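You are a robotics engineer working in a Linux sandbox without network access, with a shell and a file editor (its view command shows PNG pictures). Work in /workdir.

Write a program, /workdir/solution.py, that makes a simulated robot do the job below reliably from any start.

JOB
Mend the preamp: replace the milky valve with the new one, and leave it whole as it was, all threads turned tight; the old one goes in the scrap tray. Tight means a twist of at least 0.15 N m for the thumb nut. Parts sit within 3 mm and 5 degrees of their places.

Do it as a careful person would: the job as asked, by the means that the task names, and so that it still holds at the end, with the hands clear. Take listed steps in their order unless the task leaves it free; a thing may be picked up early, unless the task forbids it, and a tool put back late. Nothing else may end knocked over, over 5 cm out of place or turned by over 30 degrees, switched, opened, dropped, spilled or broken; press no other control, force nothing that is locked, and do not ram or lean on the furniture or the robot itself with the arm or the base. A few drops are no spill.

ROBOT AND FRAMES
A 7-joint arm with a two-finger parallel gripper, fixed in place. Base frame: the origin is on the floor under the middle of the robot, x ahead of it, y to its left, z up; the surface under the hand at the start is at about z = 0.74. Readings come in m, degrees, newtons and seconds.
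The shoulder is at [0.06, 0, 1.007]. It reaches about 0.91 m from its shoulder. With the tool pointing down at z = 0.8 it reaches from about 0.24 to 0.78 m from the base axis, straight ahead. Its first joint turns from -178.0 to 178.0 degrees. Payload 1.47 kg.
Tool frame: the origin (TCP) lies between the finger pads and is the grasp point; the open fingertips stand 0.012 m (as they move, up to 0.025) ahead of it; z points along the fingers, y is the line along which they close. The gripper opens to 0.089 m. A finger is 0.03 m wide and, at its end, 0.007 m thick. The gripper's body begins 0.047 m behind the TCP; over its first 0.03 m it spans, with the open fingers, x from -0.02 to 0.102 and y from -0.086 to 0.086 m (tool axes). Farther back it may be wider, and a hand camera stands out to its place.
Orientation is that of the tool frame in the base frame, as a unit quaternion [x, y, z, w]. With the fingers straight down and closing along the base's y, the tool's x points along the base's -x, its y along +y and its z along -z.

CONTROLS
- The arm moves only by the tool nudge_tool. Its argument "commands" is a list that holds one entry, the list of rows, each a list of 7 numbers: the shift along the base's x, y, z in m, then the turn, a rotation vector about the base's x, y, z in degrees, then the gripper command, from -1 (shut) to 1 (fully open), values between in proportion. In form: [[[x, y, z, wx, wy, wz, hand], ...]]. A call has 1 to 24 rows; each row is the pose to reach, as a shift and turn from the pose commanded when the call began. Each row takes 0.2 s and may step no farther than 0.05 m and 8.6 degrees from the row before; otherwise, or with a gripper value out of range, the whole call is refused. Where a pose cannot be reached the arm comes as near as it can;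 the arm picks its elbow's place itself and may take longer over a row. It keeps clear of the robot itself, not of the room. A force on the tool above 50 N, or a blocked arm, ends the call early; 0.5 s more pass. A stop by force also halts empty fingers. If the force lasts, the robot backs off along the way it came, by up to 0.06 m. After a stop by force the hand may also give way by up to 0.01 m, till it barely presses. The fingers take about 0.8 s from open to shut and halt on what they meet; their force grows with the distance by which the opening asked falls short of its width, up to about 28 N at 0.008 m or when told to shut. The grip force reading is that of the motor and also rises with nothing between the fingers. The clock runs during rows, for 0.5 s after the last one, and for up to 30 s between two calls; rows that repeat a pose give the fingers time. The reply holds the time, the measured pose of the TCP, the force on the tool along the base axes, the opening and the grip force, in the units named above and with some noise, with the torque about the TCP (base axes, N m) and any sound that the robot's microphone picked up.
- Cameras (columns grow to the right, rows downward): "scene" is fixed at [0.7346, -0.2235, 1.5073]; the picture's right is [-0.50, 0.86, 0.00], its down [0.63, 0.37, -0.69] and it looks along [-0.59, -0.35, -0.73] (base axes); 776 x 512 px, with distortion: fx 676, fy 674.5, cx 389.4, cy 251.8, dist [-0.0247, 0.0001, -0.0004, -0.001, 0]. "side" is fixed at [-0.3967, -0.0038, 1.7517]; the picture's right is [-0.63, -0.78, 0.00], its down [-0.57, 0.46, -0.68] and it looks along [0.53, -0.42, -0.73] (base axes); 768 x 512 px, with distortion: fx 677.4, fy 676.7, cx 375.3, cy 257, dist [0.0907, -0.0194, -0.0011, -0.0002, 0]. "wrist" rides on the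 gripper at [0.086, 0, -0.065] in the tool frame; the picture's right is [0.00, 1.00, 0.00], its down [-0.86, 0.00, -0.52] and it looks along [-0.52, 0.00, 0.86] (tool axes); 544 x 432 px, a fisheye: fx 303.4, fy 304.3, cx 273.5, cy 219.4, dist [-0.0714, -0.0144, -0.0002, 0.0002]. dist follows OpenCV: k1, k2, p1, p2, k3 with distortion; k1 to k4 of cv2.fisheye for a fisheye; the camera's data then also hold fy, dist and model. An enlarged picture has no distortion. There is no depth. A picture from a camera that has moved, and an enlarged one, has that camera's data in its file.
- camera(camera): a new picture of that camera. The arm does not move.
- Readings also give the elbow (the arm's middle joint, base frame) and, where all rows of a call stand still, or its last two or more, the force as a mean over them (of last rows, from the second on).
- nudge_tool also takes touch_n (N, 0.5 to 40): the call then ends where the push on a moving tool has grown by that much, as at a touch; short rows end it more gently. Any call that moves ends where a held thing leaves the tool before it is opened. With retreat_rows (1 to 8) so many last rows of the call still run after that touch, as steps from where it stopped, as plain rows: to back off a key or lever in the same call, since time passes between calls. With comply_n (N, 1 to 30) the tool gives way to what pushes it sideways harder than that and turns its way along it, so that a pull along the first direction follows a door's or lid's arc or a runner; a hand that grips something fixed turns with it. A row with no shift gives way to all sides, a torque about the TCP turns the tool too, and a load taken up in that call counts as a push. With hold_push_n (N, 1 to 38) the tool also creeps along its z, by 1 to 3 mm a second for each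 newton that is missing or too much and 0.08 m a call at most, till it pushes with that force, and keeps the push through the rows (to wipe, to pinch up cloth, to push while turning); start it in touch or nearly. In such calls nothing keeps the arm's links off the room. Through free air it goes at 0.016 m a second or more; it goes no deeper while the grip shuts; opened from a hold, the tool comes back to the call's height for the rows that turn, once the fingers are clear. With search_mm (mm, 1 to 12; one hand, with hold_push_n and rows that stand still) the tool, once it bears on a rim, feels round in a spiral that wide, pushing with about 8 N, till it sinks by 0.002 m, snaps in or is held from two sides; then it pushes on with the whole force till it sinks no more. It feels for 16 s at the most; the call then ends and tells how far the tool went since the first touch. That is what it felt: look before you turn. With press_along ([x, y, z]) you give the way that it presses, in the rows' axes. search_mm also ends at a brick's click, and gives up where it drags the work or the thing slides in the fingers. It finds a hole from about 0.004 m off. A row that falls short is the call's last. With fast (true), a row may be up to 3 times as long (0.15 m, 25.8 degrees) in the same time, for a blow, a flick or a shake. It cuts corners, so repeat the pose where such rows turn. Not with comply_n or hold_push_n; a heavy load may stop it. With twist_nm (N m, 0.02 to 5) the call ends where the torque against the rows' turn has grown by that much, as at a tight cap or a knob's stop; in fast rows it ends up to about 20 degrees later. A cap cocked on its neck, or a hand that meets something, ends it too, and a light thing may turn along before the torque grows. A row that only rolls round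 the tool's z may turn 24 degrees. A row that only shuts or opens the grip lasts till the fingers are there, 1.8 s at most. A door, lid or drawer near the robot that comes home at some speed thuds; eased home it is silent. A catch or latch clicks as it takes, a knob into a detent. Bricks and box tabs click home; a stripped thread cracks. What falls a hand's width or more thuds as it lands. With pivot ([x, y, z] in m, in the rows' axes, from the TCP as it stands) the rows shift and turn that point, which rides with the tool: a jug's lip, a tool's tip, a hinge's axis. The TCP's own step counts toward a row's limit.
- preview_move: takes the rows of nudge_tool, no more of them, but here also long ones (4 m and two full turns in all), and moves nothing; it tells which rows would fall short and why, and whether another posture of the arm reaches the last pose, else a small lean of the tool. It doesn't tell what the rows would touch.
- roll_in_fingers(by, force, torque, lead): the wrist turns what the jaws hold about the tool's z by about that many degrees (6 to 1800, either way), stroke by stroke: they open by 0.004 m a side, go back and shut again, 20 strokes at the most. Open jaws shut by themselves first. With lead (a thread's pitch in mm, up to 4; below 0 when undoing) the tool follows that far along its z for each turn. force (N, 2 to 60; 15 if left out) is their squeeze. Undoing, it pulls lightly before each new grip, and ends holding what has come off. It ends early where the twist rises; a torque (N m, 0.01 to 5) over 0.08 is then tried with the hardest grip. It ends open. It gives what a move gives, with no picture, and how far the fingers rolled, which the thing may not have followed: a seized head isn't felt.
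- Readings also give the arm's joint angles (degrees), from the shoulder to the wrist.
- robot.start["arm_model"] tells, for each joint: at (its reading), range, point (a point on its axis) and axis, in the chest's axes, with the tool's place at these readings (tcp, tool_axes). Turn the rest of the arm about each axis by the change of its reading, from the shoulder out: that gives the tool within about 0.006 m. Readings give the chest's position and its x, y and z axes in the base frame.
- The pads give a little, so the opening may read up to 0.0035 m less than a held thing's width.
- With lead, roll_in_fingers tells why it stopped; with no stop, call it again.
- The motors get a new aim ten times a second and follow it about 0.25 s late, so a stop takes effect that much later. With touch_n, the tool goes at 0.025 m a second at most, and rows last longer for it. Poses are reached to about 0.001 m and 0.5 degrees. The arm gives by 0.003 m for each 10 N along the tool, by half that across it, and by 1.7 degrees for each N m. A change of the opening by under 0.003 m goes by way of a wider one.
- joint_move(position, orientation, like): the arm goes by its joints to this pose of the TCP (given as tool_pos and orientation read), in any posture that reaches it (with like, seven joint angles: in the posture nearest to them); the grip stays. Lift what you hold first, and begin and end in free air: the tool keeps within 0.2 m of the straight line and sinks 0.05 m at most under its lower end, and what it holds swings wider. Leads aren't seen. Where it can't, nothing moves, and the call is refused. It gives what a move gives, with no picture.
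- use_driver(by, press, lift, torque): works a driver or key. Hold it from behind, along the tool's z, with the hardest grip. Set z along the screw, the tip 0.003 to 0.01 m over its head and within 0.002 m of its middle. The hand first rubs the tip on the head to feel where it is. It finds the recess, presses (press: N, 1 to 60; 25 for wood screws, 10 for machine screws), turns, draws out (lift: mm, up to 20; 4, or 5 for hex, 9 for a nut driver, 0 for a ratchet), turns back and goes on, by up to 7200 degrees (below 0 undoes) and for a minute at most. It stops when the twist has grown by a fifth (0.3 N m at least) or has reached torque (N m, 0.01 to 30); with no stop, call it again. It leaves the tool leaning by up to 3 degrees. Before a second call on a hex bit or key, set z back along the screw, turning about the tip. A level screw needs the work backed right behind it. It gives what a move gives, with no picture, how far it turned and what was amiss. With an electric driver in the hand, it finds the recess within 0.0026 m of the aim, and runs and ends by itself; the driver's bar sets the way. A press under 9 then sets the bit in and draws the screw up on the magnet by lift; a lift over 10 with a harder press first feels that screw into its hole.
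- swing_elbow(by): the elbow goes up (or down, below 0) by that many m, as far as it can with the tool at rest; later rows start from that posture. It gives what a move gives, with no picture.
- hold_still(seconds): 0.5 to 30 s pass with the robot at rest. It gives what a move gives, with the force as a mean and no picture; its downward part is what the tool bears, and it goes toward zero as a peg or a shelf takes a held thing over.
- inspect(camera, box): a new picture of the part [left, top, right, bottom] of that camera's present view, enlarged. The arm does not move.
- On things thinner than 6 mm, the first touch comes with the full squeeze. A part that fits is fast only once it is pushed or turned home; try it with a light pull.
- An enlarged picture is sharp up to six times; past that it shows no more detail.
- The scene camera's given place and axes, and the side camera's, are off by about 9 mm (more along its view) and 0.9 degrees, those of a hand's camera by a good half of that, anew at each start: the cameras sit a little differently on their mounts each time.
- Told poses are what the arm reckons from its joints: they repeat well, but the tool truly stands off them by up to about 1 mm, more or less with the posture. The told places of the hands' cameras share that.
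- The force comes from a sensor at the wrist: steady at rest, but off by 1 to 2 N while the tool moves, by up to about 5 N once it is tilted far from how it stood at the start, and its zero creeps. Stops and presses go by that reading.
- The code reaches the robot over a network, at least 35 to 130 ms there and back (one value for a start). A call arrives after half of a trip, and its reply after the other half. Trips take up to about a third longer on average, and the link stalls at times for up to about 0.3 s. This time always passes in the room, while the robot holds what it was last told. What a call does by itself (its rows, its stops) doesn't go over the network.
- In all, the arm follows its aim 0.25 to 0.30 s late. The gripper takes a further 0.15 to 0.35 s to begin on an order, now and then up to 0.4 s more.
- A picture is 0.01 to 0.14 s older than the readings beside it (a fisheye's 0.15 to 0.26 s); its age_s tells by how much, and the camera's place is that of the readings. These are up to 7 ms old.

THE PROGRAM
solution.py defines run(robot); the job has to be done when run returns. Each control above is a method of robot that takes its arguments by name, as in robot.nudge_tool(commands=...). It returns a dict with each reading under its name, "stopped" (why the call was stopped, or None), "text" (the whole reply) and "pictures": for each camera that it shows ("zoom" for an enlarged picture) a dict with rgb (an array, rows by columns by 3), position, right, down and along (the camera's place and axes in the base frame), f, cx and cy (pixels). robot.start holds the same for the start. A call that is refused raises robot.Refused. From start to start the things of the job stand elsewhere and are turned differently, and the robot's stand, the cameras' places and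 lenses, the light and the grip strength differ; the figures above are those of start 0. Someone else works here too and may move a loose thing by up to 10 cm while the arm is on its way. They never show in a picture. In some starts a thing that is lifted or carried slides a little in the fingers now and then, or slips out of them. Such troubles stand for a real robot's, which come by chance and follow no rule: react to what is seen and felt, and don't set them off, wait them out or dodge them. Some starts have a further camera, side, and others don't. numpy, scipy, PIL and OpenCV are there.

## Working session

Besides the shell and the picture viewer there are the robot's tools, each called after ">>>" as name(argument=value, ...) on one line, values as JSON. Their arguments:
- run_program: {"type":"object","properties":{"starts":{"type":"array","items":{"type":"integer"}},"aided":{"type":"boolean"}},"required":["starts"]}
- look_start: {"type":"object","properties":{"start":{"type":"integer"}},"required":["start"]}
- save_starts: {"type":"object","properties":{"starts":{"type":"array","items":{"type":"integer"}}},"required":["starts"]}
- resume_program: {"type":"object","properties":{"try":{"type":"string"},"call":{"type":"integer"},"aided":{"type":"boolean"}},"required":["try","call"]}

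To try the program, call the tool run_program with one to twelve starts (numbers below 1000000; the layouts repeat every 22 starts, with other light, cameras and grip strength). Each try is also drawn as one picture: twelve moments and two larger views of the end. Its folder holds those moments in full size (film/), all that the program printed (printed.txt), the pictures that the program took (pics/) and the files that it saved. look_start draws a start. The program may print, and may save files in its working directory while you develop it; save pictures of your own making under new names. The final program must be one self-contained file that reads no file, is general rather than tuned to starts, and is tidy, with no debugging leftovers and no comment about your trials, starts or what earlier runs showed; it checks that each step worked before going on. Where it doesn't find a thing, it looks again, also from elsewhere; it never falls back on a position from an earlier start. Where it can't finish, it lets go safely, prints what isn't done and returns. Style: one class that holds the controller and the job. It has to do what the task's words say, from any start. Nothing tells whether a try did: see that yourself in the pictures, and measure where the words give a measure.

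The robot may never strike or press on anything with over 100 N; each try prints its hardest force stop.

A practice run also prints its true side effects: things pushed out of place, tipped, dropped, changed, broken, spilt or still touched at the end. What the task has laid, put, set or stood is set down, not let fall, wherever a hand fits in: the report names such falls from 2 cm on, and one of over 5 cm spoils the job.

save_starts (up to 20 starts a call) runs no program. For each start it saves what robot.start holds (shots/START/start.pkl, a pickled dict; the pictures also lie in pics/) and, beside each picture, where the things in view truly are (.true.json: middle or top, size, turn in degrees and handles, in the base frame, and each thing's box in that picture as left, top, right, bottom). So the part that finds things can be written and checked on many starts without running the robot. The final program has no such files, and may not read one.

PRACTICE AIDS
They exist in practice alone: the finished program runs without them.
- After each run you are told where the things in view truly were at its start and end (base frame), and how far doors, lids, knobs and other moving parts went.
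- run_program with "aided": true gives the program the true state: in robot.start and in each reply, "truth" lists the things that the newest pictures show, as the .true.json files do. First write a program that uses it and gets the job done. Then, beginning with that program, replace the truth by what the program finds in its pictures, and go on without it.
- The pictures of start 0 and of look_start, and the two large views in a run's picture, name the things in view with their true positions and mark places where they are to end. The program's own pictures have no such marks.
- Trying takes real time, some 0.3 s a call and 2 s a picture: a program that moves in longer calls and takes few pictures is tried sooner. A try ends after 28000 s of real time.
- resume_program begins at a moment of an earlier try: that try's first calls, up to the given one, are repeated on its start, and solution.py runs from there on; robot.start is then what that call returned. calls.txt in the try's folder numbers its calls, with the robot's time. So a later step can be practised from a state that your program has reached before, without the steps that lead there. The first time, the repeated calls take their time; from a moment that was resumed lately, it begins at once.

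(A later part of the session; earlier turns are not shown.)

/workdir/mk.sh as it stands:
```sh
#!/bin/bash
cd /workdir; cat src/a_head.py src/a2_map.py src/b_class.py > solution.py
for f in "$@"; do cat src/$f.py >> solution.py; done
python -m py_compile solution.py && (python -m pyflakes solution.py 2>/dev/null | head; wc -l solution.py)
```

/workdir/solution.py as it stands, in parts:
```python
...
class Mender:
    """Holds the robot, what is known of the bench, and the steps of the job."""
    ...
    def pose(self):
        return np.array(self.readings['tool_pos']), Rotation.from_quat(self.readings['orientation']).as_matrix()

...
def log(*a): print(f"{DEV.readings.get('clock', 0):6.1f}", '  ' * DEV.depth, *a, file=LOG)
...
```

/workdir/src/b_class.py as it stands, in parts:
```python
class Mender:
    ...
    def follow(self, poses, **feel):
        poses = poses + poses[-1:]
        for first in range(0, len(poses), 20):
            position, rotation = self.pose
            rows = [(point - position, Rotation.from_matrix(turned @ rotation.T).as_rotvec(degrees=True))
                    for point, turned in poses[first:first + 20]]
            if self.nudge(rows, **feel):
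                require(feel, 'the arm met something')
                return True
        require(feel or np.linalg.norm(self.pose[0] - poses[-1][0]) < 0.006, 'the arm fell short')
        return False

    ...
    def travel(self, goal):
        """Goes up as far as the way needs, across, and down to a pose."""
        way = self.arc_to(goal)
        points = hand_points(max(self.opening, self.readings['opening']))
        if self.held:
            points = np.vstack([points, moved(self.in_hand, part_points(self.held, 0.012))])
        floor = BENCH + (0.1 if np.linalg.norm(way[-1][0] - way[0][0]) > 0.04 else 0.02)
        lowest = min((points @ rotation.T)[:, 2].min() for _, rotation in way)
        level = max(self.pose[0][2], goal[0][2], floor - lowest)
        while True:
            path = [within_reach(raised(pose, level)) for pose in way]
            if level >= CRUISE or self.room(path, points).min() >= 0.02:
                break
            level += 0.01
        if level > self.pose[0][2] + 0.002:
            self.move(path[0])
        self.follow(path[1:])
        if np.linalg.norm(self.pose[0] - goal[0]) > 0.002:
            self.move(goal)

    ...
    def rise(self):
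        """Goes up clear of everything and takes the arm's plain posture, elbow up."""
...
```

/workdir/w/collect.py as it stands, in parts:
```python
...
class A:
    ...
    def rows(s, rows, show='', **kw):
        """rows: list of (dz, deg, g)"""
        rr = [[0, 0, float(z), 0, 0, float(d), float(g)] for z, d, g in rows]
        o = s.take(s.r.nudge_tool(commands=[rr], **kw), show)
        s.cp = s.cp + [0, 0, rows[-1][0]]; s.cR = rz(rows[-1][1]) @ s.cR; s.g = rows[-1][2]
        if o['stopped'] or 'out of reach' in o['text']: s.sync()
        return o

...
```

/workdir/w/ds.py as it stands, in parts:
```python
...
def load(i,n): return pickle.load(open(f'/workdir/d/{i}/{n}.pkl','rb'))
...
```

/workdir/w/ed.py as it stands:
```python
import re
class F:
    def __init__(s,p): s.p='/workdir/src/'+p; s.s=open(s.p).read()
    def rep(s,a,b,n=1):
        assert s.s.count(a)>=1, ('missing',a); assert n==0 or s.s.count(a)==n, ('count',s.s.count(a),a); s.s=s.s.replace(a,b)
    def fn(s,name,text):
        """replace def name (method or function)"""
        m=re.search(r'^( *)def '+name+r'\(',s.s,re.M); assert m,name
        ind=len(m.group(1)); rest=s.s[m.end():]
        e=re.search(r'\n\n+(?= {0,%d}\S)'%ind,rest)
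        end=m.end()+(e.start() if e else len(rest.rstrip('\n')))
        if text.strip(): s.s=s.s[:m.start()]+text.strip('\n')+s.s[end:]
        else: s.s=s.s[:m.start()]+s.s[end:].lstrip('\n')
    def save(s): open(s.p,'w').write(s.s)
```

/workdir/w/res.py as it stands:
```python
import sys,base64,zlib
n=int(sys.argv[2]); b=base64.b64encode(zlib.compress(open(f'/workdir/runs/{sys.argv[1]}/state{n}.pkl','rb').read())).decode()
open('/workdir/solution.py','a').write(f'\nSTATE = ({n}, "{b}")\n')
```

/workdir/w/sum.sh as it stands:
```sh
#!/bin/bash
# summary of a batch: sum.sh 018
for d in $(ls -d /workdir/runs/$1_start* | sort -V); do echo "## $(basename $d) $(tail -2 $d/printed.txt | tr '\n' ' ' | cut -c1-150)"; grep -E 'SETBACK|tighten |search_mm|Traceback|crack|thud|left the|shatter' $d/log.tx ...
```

```bash
cd /workdir; w/sum.sh 020 200; grep -h -E 'stripe_error|let go at.*grip [0-9]\.' runs/020_*/log.txt | cut -c1-130
```

```text
## 020_start2 The preamp is mended. clock 625.7 real 984 looks 49 
 517.9  tighten 0.260 grip 27.8 [0.01, 0.0, 0.13, 0.17, 0.17, 0.21, 0.27]
 616.8  tighten 0.245 grip 28.2 [0.0, 0.02, 0.18, 0.25]
## 020_start3 The preamp is mended. clock 651.1 real 968 looks 49 
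 542.5  tighten 0.360 grip 27.8 [0.0, 0.11, 0.18, 0.22, 0.21, 0.36]
 643.3  tighten 0.255 grip 27.4 [0.0, 0.07, 0.04, 0.26]
## 020_start5 The preamp is mended. clock 648.5 real 978 looks 50 
 387.4  ! 226 {'hold_push_n': 10, 'search_mm': 4} z 0.856 F [0.5, 0.4, 0.5] the tool went since the first touch: [-0.001, 0.0015, -0.0131] | heard: snap | stopped in row 2: it sank and bears again, or
 533.3  tighten 0.285 grip 27.5 [0.0, 0.03, 0.18, 0.23, 0.24, 0.29]
 642.4  tighten 0.250 grip 27.8 [0.01, 0.1, 0.21, 0.21, 0.22, 0.19, 0.15, 0.14, 0.01, 0.26]
## 020_start6 The preamp is mended. clock 717.0 real 1029 looks 60 
 608.9  tighten 0.300 grip 27.5 [-0.01, 0.05, 0.07, 0.11, 0.17, 0.16, 0.21, 0.15, 0.22, 0.29]
 710.2  tighten 0.265 grip 27.6 [-0.01, 0.0, 0.08, 0.12, 0.17, 0.19, 0.26]
## 020_start7 The preamp is mended. clock 640.6 real 970 looks 50 
 536.8  tighten 0.290 grip 28.3 [0.0, 0.05, 0.07, 0.16, 0.2, 0.23, 0.29]
 634.2  tighten 0.250 grip 27.6 [0.0, 0.04, 0.25]
## 020_start8 The preamp is mended. clock 666.1 real 1024 looks 58 
 339.3  SETBACK ('the arm fell short') ['scrap_old_valve', 'lay_in_tray', 'let_go', 'let_go', 'move', 'follow', ] call 192 view 25
 422.5  ! 246 {'hold_push_n': 10, 'search_mm': 4} z 0.8566 F [0.2, -0.4, 0.4] the tool went since the first touch: [-0.0025, 0.0006, -0.0132] | heard: snap | stopped in row 2: it sank and bears again,
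 559.5  tighten 0.245 grip 26.2 [-0.02, 0.04, 0.09, 0.18, 0.23]
 659.3  tighten 0.250 grip 27.4 [-0.01, 0.04, 0.17, 0.2, 0.24]
## 020_start11 The preamp is mended. clock 750.5 real 1106 looks 75 
 137.8  ! 76 {} z 0.9453 F [-0.1, 0.2, 0.0] heard: thud | stopped in row 9: the held thing left the tool; the commanded pose is now the measured one
 140.9  SETBACK ('the left nut slipped out of the fingers') ['take_off_nut', 'park', 'bring_down', 'travel', 'follow', 'nudge', 'nudge'] call 76 view 14
 474.7  ! 285 {} z 0.8137 F [0.3, 0.5, 0.0] stopped in row 4: the held thing left the tool; the commanded pose is now the measured one
 476.8  SETBACK ('the guard slipped out of the fingers') ['refit_guard', 'pick_up', 'move', 'follow', 'nudge', 'nudge'] call 285 view 53
 641.3  tighten 0.240 grip 28.2 [-0.01, 0.0, 0.15, 0.2, 0.23]
 742.0  tighten 0.300 grip 27.9 [-0.02, 0.08, 0.12, 0.14, 0.19, 0.28]
## 020_start12 The preamp is mended. clock 653.6 real 972 looks 49 
 541.9  tighten 0.260 grip 28.2 [0.0, 0.06, 0.12, 0.16, 0.18, 0.23, 0.26]
 647.8  tighten 0.245 grip 27.7 [0.01, 0.08, 0.13, 0.14, 0.16, 0.25]
## 020_start13 The preamp is mended. clock 681.2 real 1065 looks 61 
 410.5  SETBACK ('the guard is not where it was thought to be') ['refit_guard', 'pick_up', 'locate', 'locate', ] call 241 view 39
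 572.5  tighten 0.270 grip 28.0 [0.0, -0.02, 0.11, 0.14, 0.2, 0.21, 0.27]
 673.0  tighten 0.260 grip 27.7 [0.0, 0.01, 0.14, 0.22, 0.2, 0.19, 0.26]
## 020_start17 The preamp is mended. clock 687.8 real 1040 looks 59 
 247.2  ! 130 {} z 0.9454 F [-0.4, -0.4, 0.4] heard: thud | stopped in row 8: the held thing left the tool; the commanded pose is now the measured one
 249.7  SETBACK ('the right nut slipped out of the fingers') ['take_off_nut', 'park', 'bring_down', 'travel', 'follow', 'nudge', 'nudge'] call 130 view 16
 575.8  tighten 0.245 grip 27.9 [-0.01, 0.08, 0.14, 0.17, 0.24]
 681.0  tighten 0.275 grip 27.9 [0.0, 0.07, 0.13, 0.19, 0.21, 0.27]
 356.3  let go at [ 0.6226 -0.24    0.7786] F [-0.6, 0.6, 6.5] grip 7.3 0.0285
 461.1  stripe_error v50 0.7024279590857307 at (26.0,0.0,828.5) lean 0.0 err (-0.5,-0.0,0.5) tilt 0 yaw -0
 348.5  let go at [ 0.4327 -0.5307  0.7776] F [-0.2, -0.1, 4.0] grip 6.5 0.0285
 415.0  stripe_error v36 -1.0678983934498654 at (26.0,0.0,828.5) lean 0.0 err (-0.4,-0.1,0.5) tilt 0 yaw 1
 337.9  let go at [ 0.395  -0.5318  0.7778] F [0.0, -0.1, 5.3] grip 7.6 0.0284
 402.3  stripe_error v36 -0.15940484111278244 at (26.0,0.0,828.5) lean 0.0 err (-0.3,0.6,0.5) tilt 0 yaw 1
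 372.6  let go at [ 0.3754 -0.5065  0.7791] F [-1.3, 0.2, 6.4] grip 9.6 0.0285
 450.5  stripe_error v46 0.5479995574380812 at (26.0,0.0,828.5) lean 0.0 err (0.4,-0.4,0.5) tilt 0 yaw -1
 335.6  let go at [ 0.6858 -0.1355  0.7788] F [-1.3, -0.1, 8.6] grip 7.3 0.0283
 388.6  stripe_error v36 1.3054797989187368 at (26.0,0.0,828.5) lean 0.0 err (0.3,-0.2,0.5) tilt 0 yaw -1
 349.8  let go at [ 0.7121 -0.1665  0.7789] F [-0.7, 0.8, 3.8] grip 9.7 0.0284
 417.0  stripe_error v36 -0.7927141823288532 at (26.0,0.0,828.5) lean 0.0 err (-0.6,0.5,0.5) tilt 0 yaw 1
 341.5  let go at [ 0.4351 -0.5485  0.7771] F [0.0, 0.5, 3.2] grip 7.4 0.0285
 410.8  stripe_error v37 -1.0028652974015064 at (26.0,0.0,828.5) lean 0.0 err (-1.1,0.6,0.5) tilt 0 yaw 1
 333.4  let go at [ 0.7241 -0.2008  0.7775] F [-0.1, 0.0, 4.0] grip 7.6 0.0284
 481.1  stripe_error v47 -1.2774856928500402 at (26.0,0.0,828.5) lean 0.0 err (0.7,0.6,0.5) tilt 0 yaw 2
 343.8  let go at [ 0.7156 -0.118   0.7767] F [0.8, 0.7, 2.2] grip 7.4 0.0284
 412.1  stripe_error v37 0.22443735715546664 at (26.0,0.0,828.5) lean 0.0 err (-0.6,-0.2,0.5) tilt 0 yaw 0
 332.8  let go at [0.6307 0.2942 0.7796] F [-1.3, -0.8, 7.9] grip 9.1 0.0283
 438.0  stripe_error v45 2.3263560342285503 at (26.0,-0.0,828.5) lean 0.0 err (0.6,0.1,0.5) tilt 0 yaw -2
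```

```bash
cd /workdir; for s in 3 6; do echo "#$s"; grep -n -E '^ *[0-9.]+ +! ' runs/020_start$s/log.txt | grep -v -E 'touch_n|twist_nm|heard' | cut -c1-330; done; echo; sed -n '/== scrap_old/,/== refit_guard/p' runs/020_start8/log.txt | cut -c1-330; sed -n '/stripe_angle/,/== refit_guard/p' runs/020_start5/log.txt | cut -c1-200
```

```text
#3
184: 645.9  ! 364 {} z 1.1254 F [-1.0, -0.4, 0.9] out of reach, approached as far as the arm can: row 5 (row 5: joint 1 at its end (1 is at the shoulder); short by 0.034 m and 0.0 degrees)
#6
219: 712.8  ! 426 {} z 1.0002 F [1.4, -0.3, -0.3] out of reach, approached as far as the arm can: row 1 (row 1: joint 1 at its end (1 is at the shoulder); short by 0.009 m and 0.0 degrees)

 294.3  == scrap_old_valve call 162
 297.4  fit tray v22 q1.00 moved (-2.4,-3.1,-0.7)
 297.4  located tray at (-192.9,57.6,753.3) lean 0.0 err (-0.7,-2.0,-0.7) tilt 0 yaw 0
 297.4  grasp old valve h 178 lean 10 room 18 arm [  0.45  12.56  50.9  111.73]
 302.8  fit_preamp v23 q1.00 stray 0.7
 308.9  ! 174 {} z 0.863 F [-1.0, 0.2, -0.2] heard: pop
 313.1  draw_up True 15.8 [-7.99, -0.35, -0.7, -0.62]
 313.1  way lean 15 dome 106 h -74 tilt 5 room [0.0353 0.0057] [ 0.55  1.06 59.65 10.72]
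 321.1  fit tray v24 q1.00 moved (1.8,1.1,0.8)
 321.1  located tray at (-194.0,59.4,754.1) lean 0.0 err (1.1,-0.9,0.1) tilt 0 yaw 0
 323.2  fit held valve v25 q0.77 moved (2.0,-0.0,1.3)
 323.2  in hand old valve change (1.8,0.6,-1.4) at (-185.6,29.7,824.3) lean 14.0 err (1.5,-0.3,1.3) tilt 15 yaw 0
 325.9  ! 186 {'touch_n': 3} z 0.811 F [-0.2, 0.0, 0.0] stopped in row 8: the force on the tool changed by as much as was asked; the commanded pose now lies on the row's line, as far along as the tool got
 328.1  lower gap -0.8 push 0.0
 332.8  let go at [0.6307 0.2942 0.7796] F [-1.3, -0.8, 7.9] grip 9.1 0.0283
 339.3  SETBACK RuntimeError('the arm fell short') ['scrap_old_valve', 'lay_in_tray', 'let_go', 'let_go', 'move', 'follow', 'require'] call 192 view 25
 339.3  == recover call 192
 370.9  fit_preamp v34 q0.80 stray 2.0
 370.9  chart tray at (-196.0,60.0,754.0) lean 0.0
 370.9  chart new valve at (224.0,-48.0,782.5) lean 0.0 err (1.5,0.1,0.5) tilt 0 yaw 11
 370.9  chart left nut at (-120.0,-120.0,748.0) lean 0.0 err (0.7,0.1,-0.0) tilt 0 yaw -78
 370.9  chart right nut at (-40.0,-160.0,748.0) lean 0.0 err (0.7,-0.9,-0.0) tilt 0 yaw -48
 370.9  chart guard at (-180.0,-196.0,764.5) lean 0.0 err (4.7,0.2,0.5) tilt 0 yaw 5
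 370.9  chart old valve at (-202.5,67.9,754.5) lean 91.5 err (2.7,4.6,-4.5) tilt 92 yaw 12
 370.9  preamp at (0.0,0.0,859.5) lean 0.0 err (200.7,-179.9,95.5) tilt 0 yaw 15 mount (2.1,-1.7,8.0)
 370.9  == scrap_old_valve call 214
 379.1  fit tray v35 q1.00 moved (-2.5,-2.8,-0.2)
 379.1  located tray at (-193.2,57.5,753.8) lean 0.0 err (0.2,-0.7,-0.2) tilt 0 yaw 0
 379.1  fit old valve v36 q0.60 moved (-2.2,8.9,0.4)
 379.1  fit old valve v36 q0.40 moved (10.5,-0.9,0.2)
 379.1  located old valve at (-204.4,67.6,754.9) lean 91.5 err (2.4,6.4,-4.1) tilt 92 yaw 2
 379.1  == fit_new_valve call 218
 390.0  fit new valve v38 q0.80 moved (-2.4,-0.7,1.8)
 390.0  located new valve at (224.7,-50.4,784.3) lean 0.0 err (-0.8,-0.6,2.3) tilt 0 yaw 11
 390.0  stripe v38 turn -15 at (224.7,-50.4,784.3) lean 0.0 err (-0.8,-0.6,2.3) tilt 0 yaw -4
 390.0  grasp new valve h 113 lean 0 room 37 arm [  0.39   0.    37.8  140.83]
 396.3  fit new valve v39 q0.89 moved (0.3,-0.2,-0.1)
 396.3  located new valve at (224.9,-50.1,784.2) lean 0.0 err (-0.6,-0.9,2.2) tilt 0 yaw -4
 397.4  fit new valve v40 q0.86 moved (-0.2,-0.4,-0.2)
 397.4  located new valve at (225.3,-50.3,784.0) lean 0.0 err (-0.7,-1.2,2.0) tilt 0 yaw -4
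 403.2  fit held valve v41 q0.89 moved (-0.3,0.1,0.4)
 403.2  in hand new valve change (0.2,0.2,-0.5) at (225.1,-49.7,804.5) lean 0.4 err (-0.2,-0.1,1.5) tilt 0 yaw -4
 403.2  stripe_angle v41 2.1 at (225.1,-49.7,804.5) lean 0.4 err (-0.2,-0.1,1.5) tilt 0 yaw -2
 415.8  fit_preamp v42 q1.00 stray 0.2
 415.8  fit socket v43 q1.00 moved (0.7,0.2,0.0)
 415.8  fit held valve v44 q0.83 moved (0.1,0.6,-0.3)
 415.8  in hand new valve change (0.4,0.4,0.3) at (25.1,0.8,888.9) lean 0.5 err (0.5,-0.0,1.9) tilt 0 yaw -2
 418.7  ! 244 {'touch_n': 10} z 0.8695 F [-0.7, -0.1, 0.5] stopped in row 9: the force on the tool changed by as much as was asked; the commanded pose now lies on the row's line, as far along as the tool got
 421.0  ! 245 {'touch_n': 10} z 0.8695 F [-0.4, -0.1, 0.1] stopped in row 5: the force on the tool changed by as much as was asked; the commanded pose now lies on the row's line, as far along as the tool got
 422.5  lower gap 14.3 push 0.1
 422.5  ! 246 {'hold_push_n': 10, 'search_mm': 4} z 0.8566 F [0.2, -0.4, 0.4] the tool went since the first touch: [-0.0025, 0.0006, -0.0132] | heard: snap | stopped in row 2: it sank and bears again, or is held from two sides; the commanded pose is now the measured one
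 428.1  let go at [0.5556 0.07   0.8566] F [0.2, -0.4, 0.4] grip 26.8 0.0289
 438.0  stripe_error v45 2.3263560342285503 at (26.0,-0.0,828.5) lean 0.0 err (0.6,0.1,0.5) tilt 0 yaw -2
 438.0  == refit_guard call 254
 372.7  stripe_angle v33 3.2 at (96.3,-172.4,805.6) lean 0.8 err (-1.0,0.1,3.6) tilt 1 yaw 1
 380.1  fit_preamp v34 q1.00 stray 1.2
 380.1  fit socket v35 q1.00 moved (1.1,0.1,0.0)
 380.1  fit held valve v36 q0.71 moved (-0.6,0.2,-0.4)
 380.1  in hand new valve change (0.6,-0.3,0.4) at (25.8,0.1,888.6) lean 0.7 err (0.1,0.5,2.6) tilt 1 yaw 1
 383.4  ! 224 {'touch_n': 10} z 0.869 F [0.4, 0.6, 1.0] stopped in row 8: the force on the tool changed by as much as was asked; the commanded pose now lies on the row's line, as far along as the tool
 385.5  ! 225 {'touch_n': 10} z 0.869 F [-0.2, 0.0, 0.8] stopped in row 6: the force on the tool changed by as much as was asked; the commanded pose now lies on the row's line, as far along as the too
 387.4  lower gap 15.2 push 0.8
 387.4  ! 226 {'hold_push_n': 10, 'search_mm': 4} z 0.856 F [0.5, 0.4, 0.5] the tool went since the first touch: [-0.001, 0.0015, -0.0131] | heard: snap | stopped in row 2: it sank and bears again, or
 392.6  let go at [ 0.2182 -0.5548  0.856 ] F [0.5, 0.4, 0.5] grip 28.2 0.0288
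 410.8  stripe_error v37 -1.0028652974015064 at (26.0,0.0,828.5) lean 0.0 err (-1.1,0.6,0.5) tilt 0 yaw 1
 410.8  == refit_guard call 236
```

```bash
cd /workdir; sed -n '186,196p' runs/020_start8/calls.txt | cut -c1-260; cat > /tmp/j.py <<'E'
import sys,glob,pickle,numpy as np
for d in sorted(glob.glob(f'/workdir/runs/{sys.argv[1]}_start*')):
    J=np.array([pickle.load(open(f,'rb'))[1]['joint angles'] for f in sorted(glob.glob(d+'/v*.pkl'))])
    print(d.split('/')[-1],'j1',J[:,0].min(),J[:,0].max(),'j3',J[:,2].min(),J[:,2].max(),'j2',J[:,1].min(),'last',J[-1])
E
python /tmp/j.py 020; grep 'twist ' runs/020_start3/log.txt | tail -22 | cut -c1-120
```

```text
186 328.1 s nudge_tool
187 329.5 s nudge_tool
188 332.8 s nudge_tool
189 335.1 s nudge_tool
190 336.5 s nudge_tool
191 337.7 s nudge_tool
192 339.3 s nudge_tool
193 342.0 s nudge_tool
194 343.4 s joint_move
195 345.0 s nudge_tool
196 348.1 s nudge_tool
020_start11 j1 -85.5 89.4 j3 -105.6 60.0 j2 -53.7 last [  89.4  -53.7 -105.6   77.3  -50.9   85.6  -73.8]
020_start12 j1 -168.3 -59.9 j3 -18.9 115.9 j2 -14.6 last [-119.4   14.5   46.   108.1  -11.5   62.1  -92.2]
020_start13 j1 -151.5 38.9 j3 -119.2 101.6 j2 -51.1 last [ 38.9 -51.1 -96.4  94.3 -51.1  82.1 -68.4]
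020_start17 j1 -92.4 -11.9 j3 -66.9 20.9 j2 1.7 last [ -65.7   47.2  -24.1   55.    17.7   80.9 -107.5]
020_start2 j1 -23.4 141.6 j3 -129.0 -21.3 j2 -69.8 last [  91.   -41.8 -108.3   92.3  -40.6   76.3  -74.7]
020_start3 j1 -167.3 4.5 j3 -45.1 128.2 j2 -58.6 last [-167.3  -34.5  116.8   94.2   32.2   71.1 -120.3]
020_start5 j1 -134.1 -37.2 j3 -52.6 95.3 j2 -16.9 last [-129.8   38.5   68.4   93.4  -36.8   74.1  -76.9]
020_start6 j1 -175.6 -12.7 j3 -22.5 143.3 j2 -96.2 last [-175.6  -50.   112.2   76.2   45.3   82.8 -123.5]
020_start7 j1 -38.3 33.0 j3 -80.5 9.4 j2 6.0 last [ -24.9   33.2  -11.    75.9    6.3   71.5 -103.6]
020_start8 j1 -5.8 50.7 j3 -49.3 37.0 j2 -19.3 last [  45.9    8.9  -44.8  113.2    7.2   60.4 -105.2]
 511.6  twist 324 z 0.9129 F [-0.5, -0.4, 0.1] push 0.1 M 0.0 j 125.0 -148.5
 516.4  twist -324 z 0.9124 F [-0.8, 2.1, 0.4] push 0.4 M -0.02 j 89.5 161.9
 521.2  twist 324 z 0.9124 F [-0.4, -0.1, 0.2] push 0.2 M 0.0 j 125.5 -147.9
 526.0  twist -324 z 0.9117 F [-1.3, -0.8, 1.1] push 1.1 M 0.02 j 89.3 162.2
 530.6  twist 324 z 0.9109 F [-0.5, -0.1, 0.5] push 0.5 M 0.0 j 124.3 -148.7
 535.0  twist -324 z 0.9105 F [0.1, 0.8, 0.5] push 0.5 M -0.16 j 95.3 74.7
 537.0  twist 7 z 0.9120 F [-0.7, -0.2, 0.2] push 0.2 M 0.0 j 95.9 67.8
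 576.1  twist 40 z 0.9166 F [-0.9, -0.5, 0.8] push 0.8 M 0.01 j 121.5 -160.5
 581.1  twist -324 z 0.9158 F [2.2, -1.7, 1.6] push 1.6 M 0.03 j 85.0 145.9
 585.8  twist 308 z 0.9155 F [-0.1, 0.0, 0.5] push 0.5 M 0.01 j 118.7 -146.0
 590.6  twist -324 z 0.9149 F [1.9, 0.7, 0.7] push 0.7 M 0.01 j 83.2 161.2
 595.2  twist 323 z 0.9142 F [-0.8, -0.1, 0.8] push 0.8 M 0.0 j 117.7 -145.8
 600.0  twist -324 z 0.9138 F [1.5, 0.5, 0.4] push 0.4 M 0.0 j 83.9 162.2
 604.6  twist 324 z 0.9138 F [-0.5, -0.3, 1.0] push 1.0 M 0.0 j 117.6 -146.1
 609.3  twist -324 z 0.9133 F [1.7, -1.5, 0.6] push 0.6 M 0.03 j 83.0 161.9
 614.0  twist 324 z 0.9132 F [-0.7, -0.4, 0.8] push 0.8 M 0.0 j 116.6 -146.3
 618.7  twist -324 z 0.9122 F [-0.7, 0.6, 0.7] push 0.7 M 0.03 j 82.9 161.9
 623.3  twist 324 z 0.9125 F [-0.5, -0.3, 0.8] push 0.8 M 0.0 j 116.2 -146.3
 628.2  twist -324 z 0.9120 F [1.9, 1.0, 0.8] push 0.8 M 0.01 j 83.1 162.0
 633.0  twist 324 z 0.9126 F [-0.3, -0.3, 0.6] push 0.6 M -0.01 j 115.8 -146.9
 637.4  twist -324 z 0.9122 F [-0.9, 1.2, 1.4] push 1.4 M -0.15 j 87.6 90.6
 639.5  twist 10 z 0.9123 F [-0.5, -0.1, 0.7] push 0.7 M 0.0 j 87.8 79.9
```

```bash
cd /workdir; ./mk.sh z_dev; python w/res.py 020_start8 162; cat >> solution.py <<'E'
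LIMIT = 335
_n = Mender.nudge
def nd(s, rows, **k):
    r = _n(s, rows, **k); log('   n', len(rows), np.round(rows[-1][0], 4), s.pose[0], s.readings['ft_force'], s.readings['opening'], s.readings['joint angles']); return r
Mender.nudge = nd
E
```

```text
1694 solution.py
```

>>> resume_program(try="020_start8", call=162, aided=true)

```text
start 8: the program ran to its end; ended at 344 s after 32 calls; force stops 0; side effects: none; picture: runs/021_start8/film.png
truly, at the start (base frame, m): valve guard middle [0.556, 0.095, 0.859], turned -90.0 degrees; thumb nut middle [0.556, 0.163, 0.892], turned -90.0 degrees; thumb nut middle [0.556, 0.027, 0.892], turned -90.0 degrees; valve middle [0.556, 0.121, 0.828], turned -90.0 degrees; new valve middle [0.507, -0.129, 0.782], turned -11.0 degrees; milky valve middle [0.556, 0.069, 0.828], turned -90.0 degrees; scrap tray top [0.615, 0.29, 0.744], turned -74.0 degrees; scrap tray middle [0.615, 0.29, 0.754], turned -74.0 degrees; yellow synth lead middle [0.565, 0.401, 0.743]; valve preamp middle [0.58, 0.095, 0.817], turned -90.0 degrees; red power switch middle [0.691, 0.522, 0.856], turned to -14.0 degrees (shut -14.0, open 14.0); preamp gain knob middle [0.513, 0.031, 0.764], turned to -140.0 degrees (shut -140.0, open 140.0); valve holder middle [0.418, 0.033, 0.751], turned -90.0 degrees; yellow synth plug middle [0.683, 0.389, 0.747], turned -86.0 degrees; yellow synth plug middle [0.68, 0.431, 0.747], turned -86.0 degrees
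truly, at the end (base frame, m): valve guard middle [0.356, 0.275, 0.764], turned -105.0 degrees; thumb nut middle [0.436, 0.215, 0.748], turned -12.0 degrees; thumb nut middle [0.396, 0.136, 0.748], turned -42.0 degrees; valve middle [0.556, 0.121, 0.828], turned -90.0 degrees; new valve middle [0.507, -0.129, 0.782], turned -11.0 degrees; milky valve middle [0.624, 0.293, 0.759], turned 114.0 degrees; scrap tray top [0.613, 0.289, 0.744], turned -74.0 degrees; scrap tray middle [0.613, 0.289, 0.754], turned -74.0 degrees; valve preamp middle [0.58, 0.095, 0.817], turned -90.0 degrees; red power switch middle [0.691, 0.522, 0.856], turned to -14.0 degrees (shut -14.0, open 14.0); yellow synth lead middle [0.565, 0.401, 0.743]
truly, parts that move: red power switch turns from -14 (shut) to 14 (open) degrees: -14 at the start, -14 to -14 on the way, -14 at the end; preamp gain knob turns from -140 (shut) to 140 (open) degrees: -140 at the start, -140 to -140 on the way, -140 at the end; desktop synth cutoff knob turns from -140 (shut) to 140 (open) degrees: 75 at the start, 75 to 75 on the way, 75 at the end; desktop synth volume knob turns from -140 (shut) to 140 (open) degrees: -60 at the start, -60 to -60 on the way, -60 at the end
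Setback: the arm fell short.
Not done: put the milky valve in the scrap tray; fit the new valve; refit the guard; refit and tighten the left nut; refit and tighten the right nut.
clock 344.4 real 71 looks 25
```

```bash
cd /workdir; tail -18 runs/021_start8/log.txt | cut -c1-200; ls runs/021_start8/film
```

```text
 324.5     n 2 [ 0.0003 -0.0007 -0.0243] [0.5923 0.2823 0.8487] [-0.3, -0.1, -0.5] 0.0283 [4.7, 40.6, 31.2, 84.0, -20.3, 66.6, 23.3]
 324.5  fit held valve v25 q0.78 moved (2.3,0.3,1.4)
 324.5  in hand old valve change (2.2,0.4,-1.6) at (-185.2,30.5,824.5) lean 14.1 err (1.2,-0.8,1.5) tilt 15 yaw -0
 325.6     n 2 [-0.0008  0.0003 -0.0169] [0.5918 0.2831 0.8313] [-0.3, -0.1, -0.5] 0.0283 [5.6, 42.5, 30.4, 83.6, -20.8, 66.1, 24.0]
 327.0     n 4 [-0.0003 -0.0005 -0.0115] [0.5915 0.2823 0.82  ] [-0.5, 0.1, -0.4] 0.0283 [5.2, 43.0, 30.3, 84.7, -21.0, 64.2, 23.5]
 327.0  ! 186 {'touch_n': 3} z 0.8113 F [-0.3, 0.1, 0.5] stopped in row 10: the force on the tool changed by as much as was asked; the commanded pose now lies on the row's line, as far along as the to
 329.5     n 11 [-0.      0.0003 -0.0142] [0.5919 0.2821 0.8113] [-0.3, 0.1, 0.5] 0.0283 [5.9, 44.0, 29.6, 84.5, -21.5, 63.8, 23.9]
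 329.5  lower gap -0.5 push 0.5
 330.9     n 1 [0. 0. 0.] [0.5919 0.2821 0.8113] [-0.3, -0.1, 0.0] 0.0283 [5.9, 44.0, 29.6, 84.5, -21.5, 63.8, 23.9]
 334.2     n 12 [ 0.0373  0.0114 -0.038 ] [0.6313 0.2949 0.7798] [0.1, -0.1, 7.4] 0.0283 [9.9, 54.6, 27.0, 70.4, -22.4, 66.1, 22.3]
 334.2  let go at [0.6313 0.2949 0.7798] F [0.1, -0.1, 7.4] grip 9.8 0.0283
 336.1     n 1 [0. 0. 0.] [0.6313 0.2949 0.7799] [-0.5, -0.2, -0.5] 0.0291 [9.9, 54.6, 27.0, 70.4, -22.3, 66.2, 22.3]
 337.5     n 1 [0. 0. 0.] [0.6313 0.2949 0.7799] [-0.3, -0.2, -0.3] 0.0335 [9.9, 54.6, 27.0, 70.4, -22.3, 66.2, 22.3]
 338.7     n 1 [0. 0. 0.] [0.6313 0.2949 0.7799] [-0.2, -0.2, -0.3] 0.0395 [9.9, 54.6, 27.0, 70.4, -22.3, 66.2, 22.3]
 340.3     n 5 [0.   0.   0.06] [0.6285 0.2937 0.8337] [-0.2, 0.1, 0.1] 0.0393 [10.0, 50.0, 27.6, 69.1, -20.7, 71.9, 21.7]
 340.3  SETBACK RuntimeError('the arm fell short') ['scrap_old_valve', 'lay_in_tray', 'let_go', 'let_go', 'move', 'follow', 'require'] call 192 view 25
 340.3  == stand_clear call 192
 343.1     n 10 [-0.0873 -0.0451  0.3263] [0.5413 0.2488 1.1598] [-0.2, -0.1, -0.1] 0.0393 [13.2, 31.1, 28.0, 43.1, -12.9, 114.3, 17.8]
00_0s.png
01_19s.png
02_44s.png
03_67s.png
04_92s.png
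05_112s.png
06_141s.png
07_169s.png
08_210s.png
09_247s.png
10_307s.png
11_344s.png
```

View /workdir/runs/021_start8/film.png

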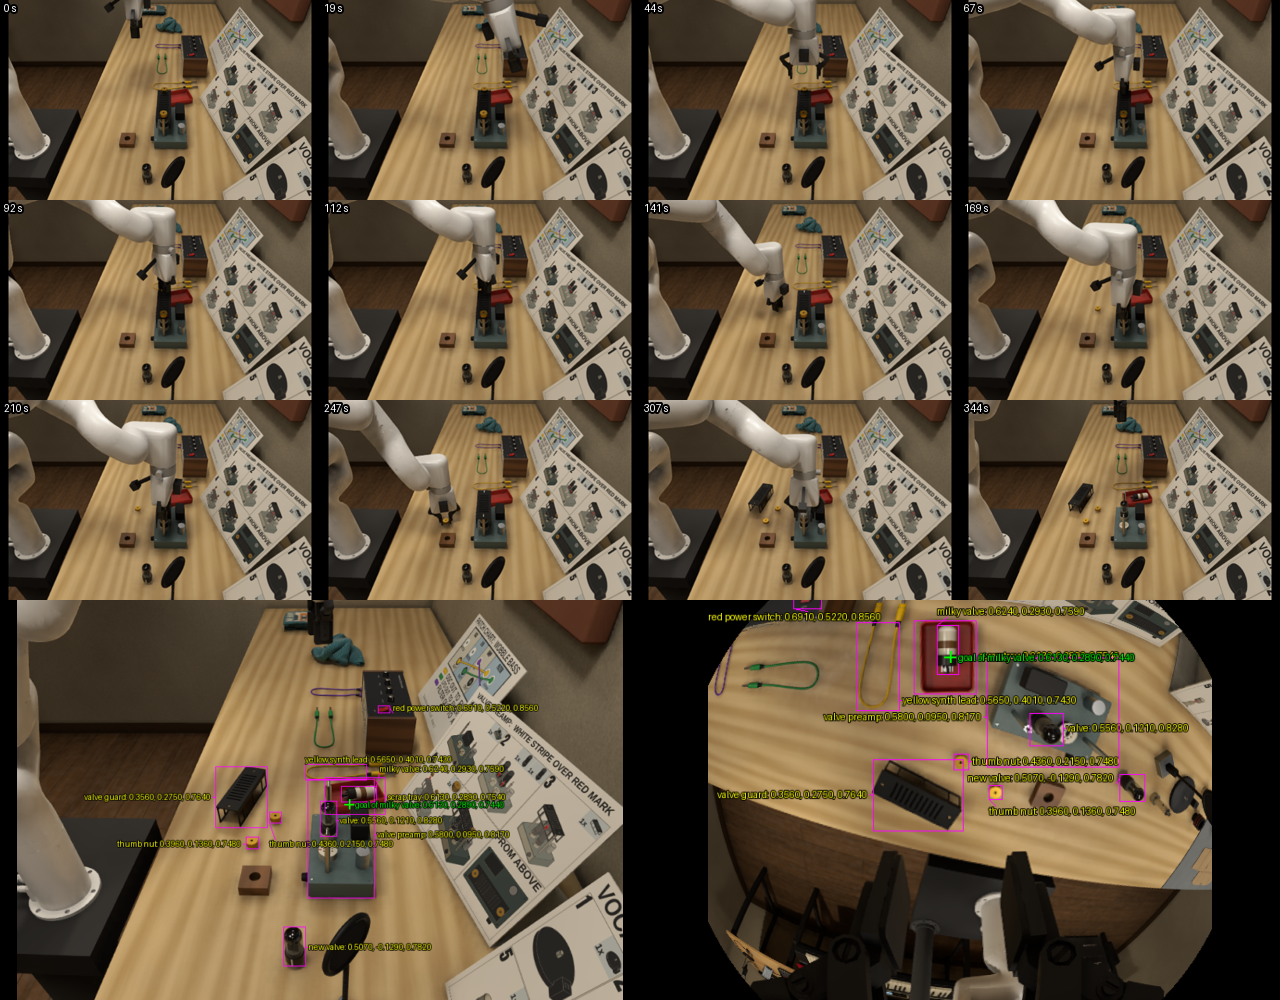

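```bash
cd /workdir/w; python - <<'E'
from ed import F
b=F('b_class.py')
b.rep("poses[-1][0]) < 0.006, 'the arm fell short'","poses[-1][0]) < 0.01, 'the arm fell short'")
b.rep('''        """Goes up as far as the way needs, across, and down to a pose."""
''','''        """Goes up as far as the way needs, across, and down to a pose."""
        if abs(self.readings['joint angles'][2]) > 55 and not self.held:
            self.rise()
''')
b.save()
E
cd ..; ./mk.sh z_dev; for s in 11 17; do grep -A14 'slipped' runs/020_start$s/log.txt | grep -E 'slipped|chart (left|right|guard)' | cut -c1-150; grep -B3 'left the tool' runs/020_start$s/log.txt | grep place | cut -c1-100; done
```

```text
1696 solution.py
 140.9  SETBACK RuntimeError('the left nut slipped out of the fingers') ['take_off_nut', 'park', 'bring_down', 'travel', 'follow', 'nudge', 'nudge'] c
 173.6  chart left nut at (16.0,-160.0,748.0) lean 0.0 err (-0.4,1.3,0.0) tilt 0 yaw -44
 476.8  SETBACK RuntimeError('the guard slipped out of the fingers') ['refit_guard', 'pick_up', 'move', 'follow', 'nudge', 'nudge'] call 285 view 53
 510.5  chart left nut at (16.0,-160.0,748.0) lean 0.0 err (-0.4,1.3,0.0) tilt 0 yaw -44
 510.5  chart right nut at (100.0,-216.0,748.0) lean 0.0 err (2.6,-1.5,0.0) tilt 0 yaw -64
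 510.5  chart guard at (-76.0,-236.0,764.5) lean 0.0 err (1.0,-5.0,0.5) tilt 0 yaw 5
 136.3  place left nut (20.0,-160.0,756.0) h 45 room 48 arm [   0.38    0.75   30.07 -130.14]
 249.7  SETBACK RuntimeError('the right nut slipped out of the fingers') ['take_off_nut', 'park', 'bring_down', 'travel', 'follow', 'nudge', 'nudge'] 
 281.9  chart left nut at (-140.0,-140.0,748.0) lean 0.0 err (0.5,1.0,-0.0) tilt 0 yaw -54
 281.9  chart right nut at (28.0,-100.0,748.0) lean 0.0 err (-0.8,0.8,-0.0) tilt 0 yaw -127
 245.6  place right nut (0.0,-160.0,756.0) h -0 room 56 arm [   0.43    0.     34.42 -126.35]
```

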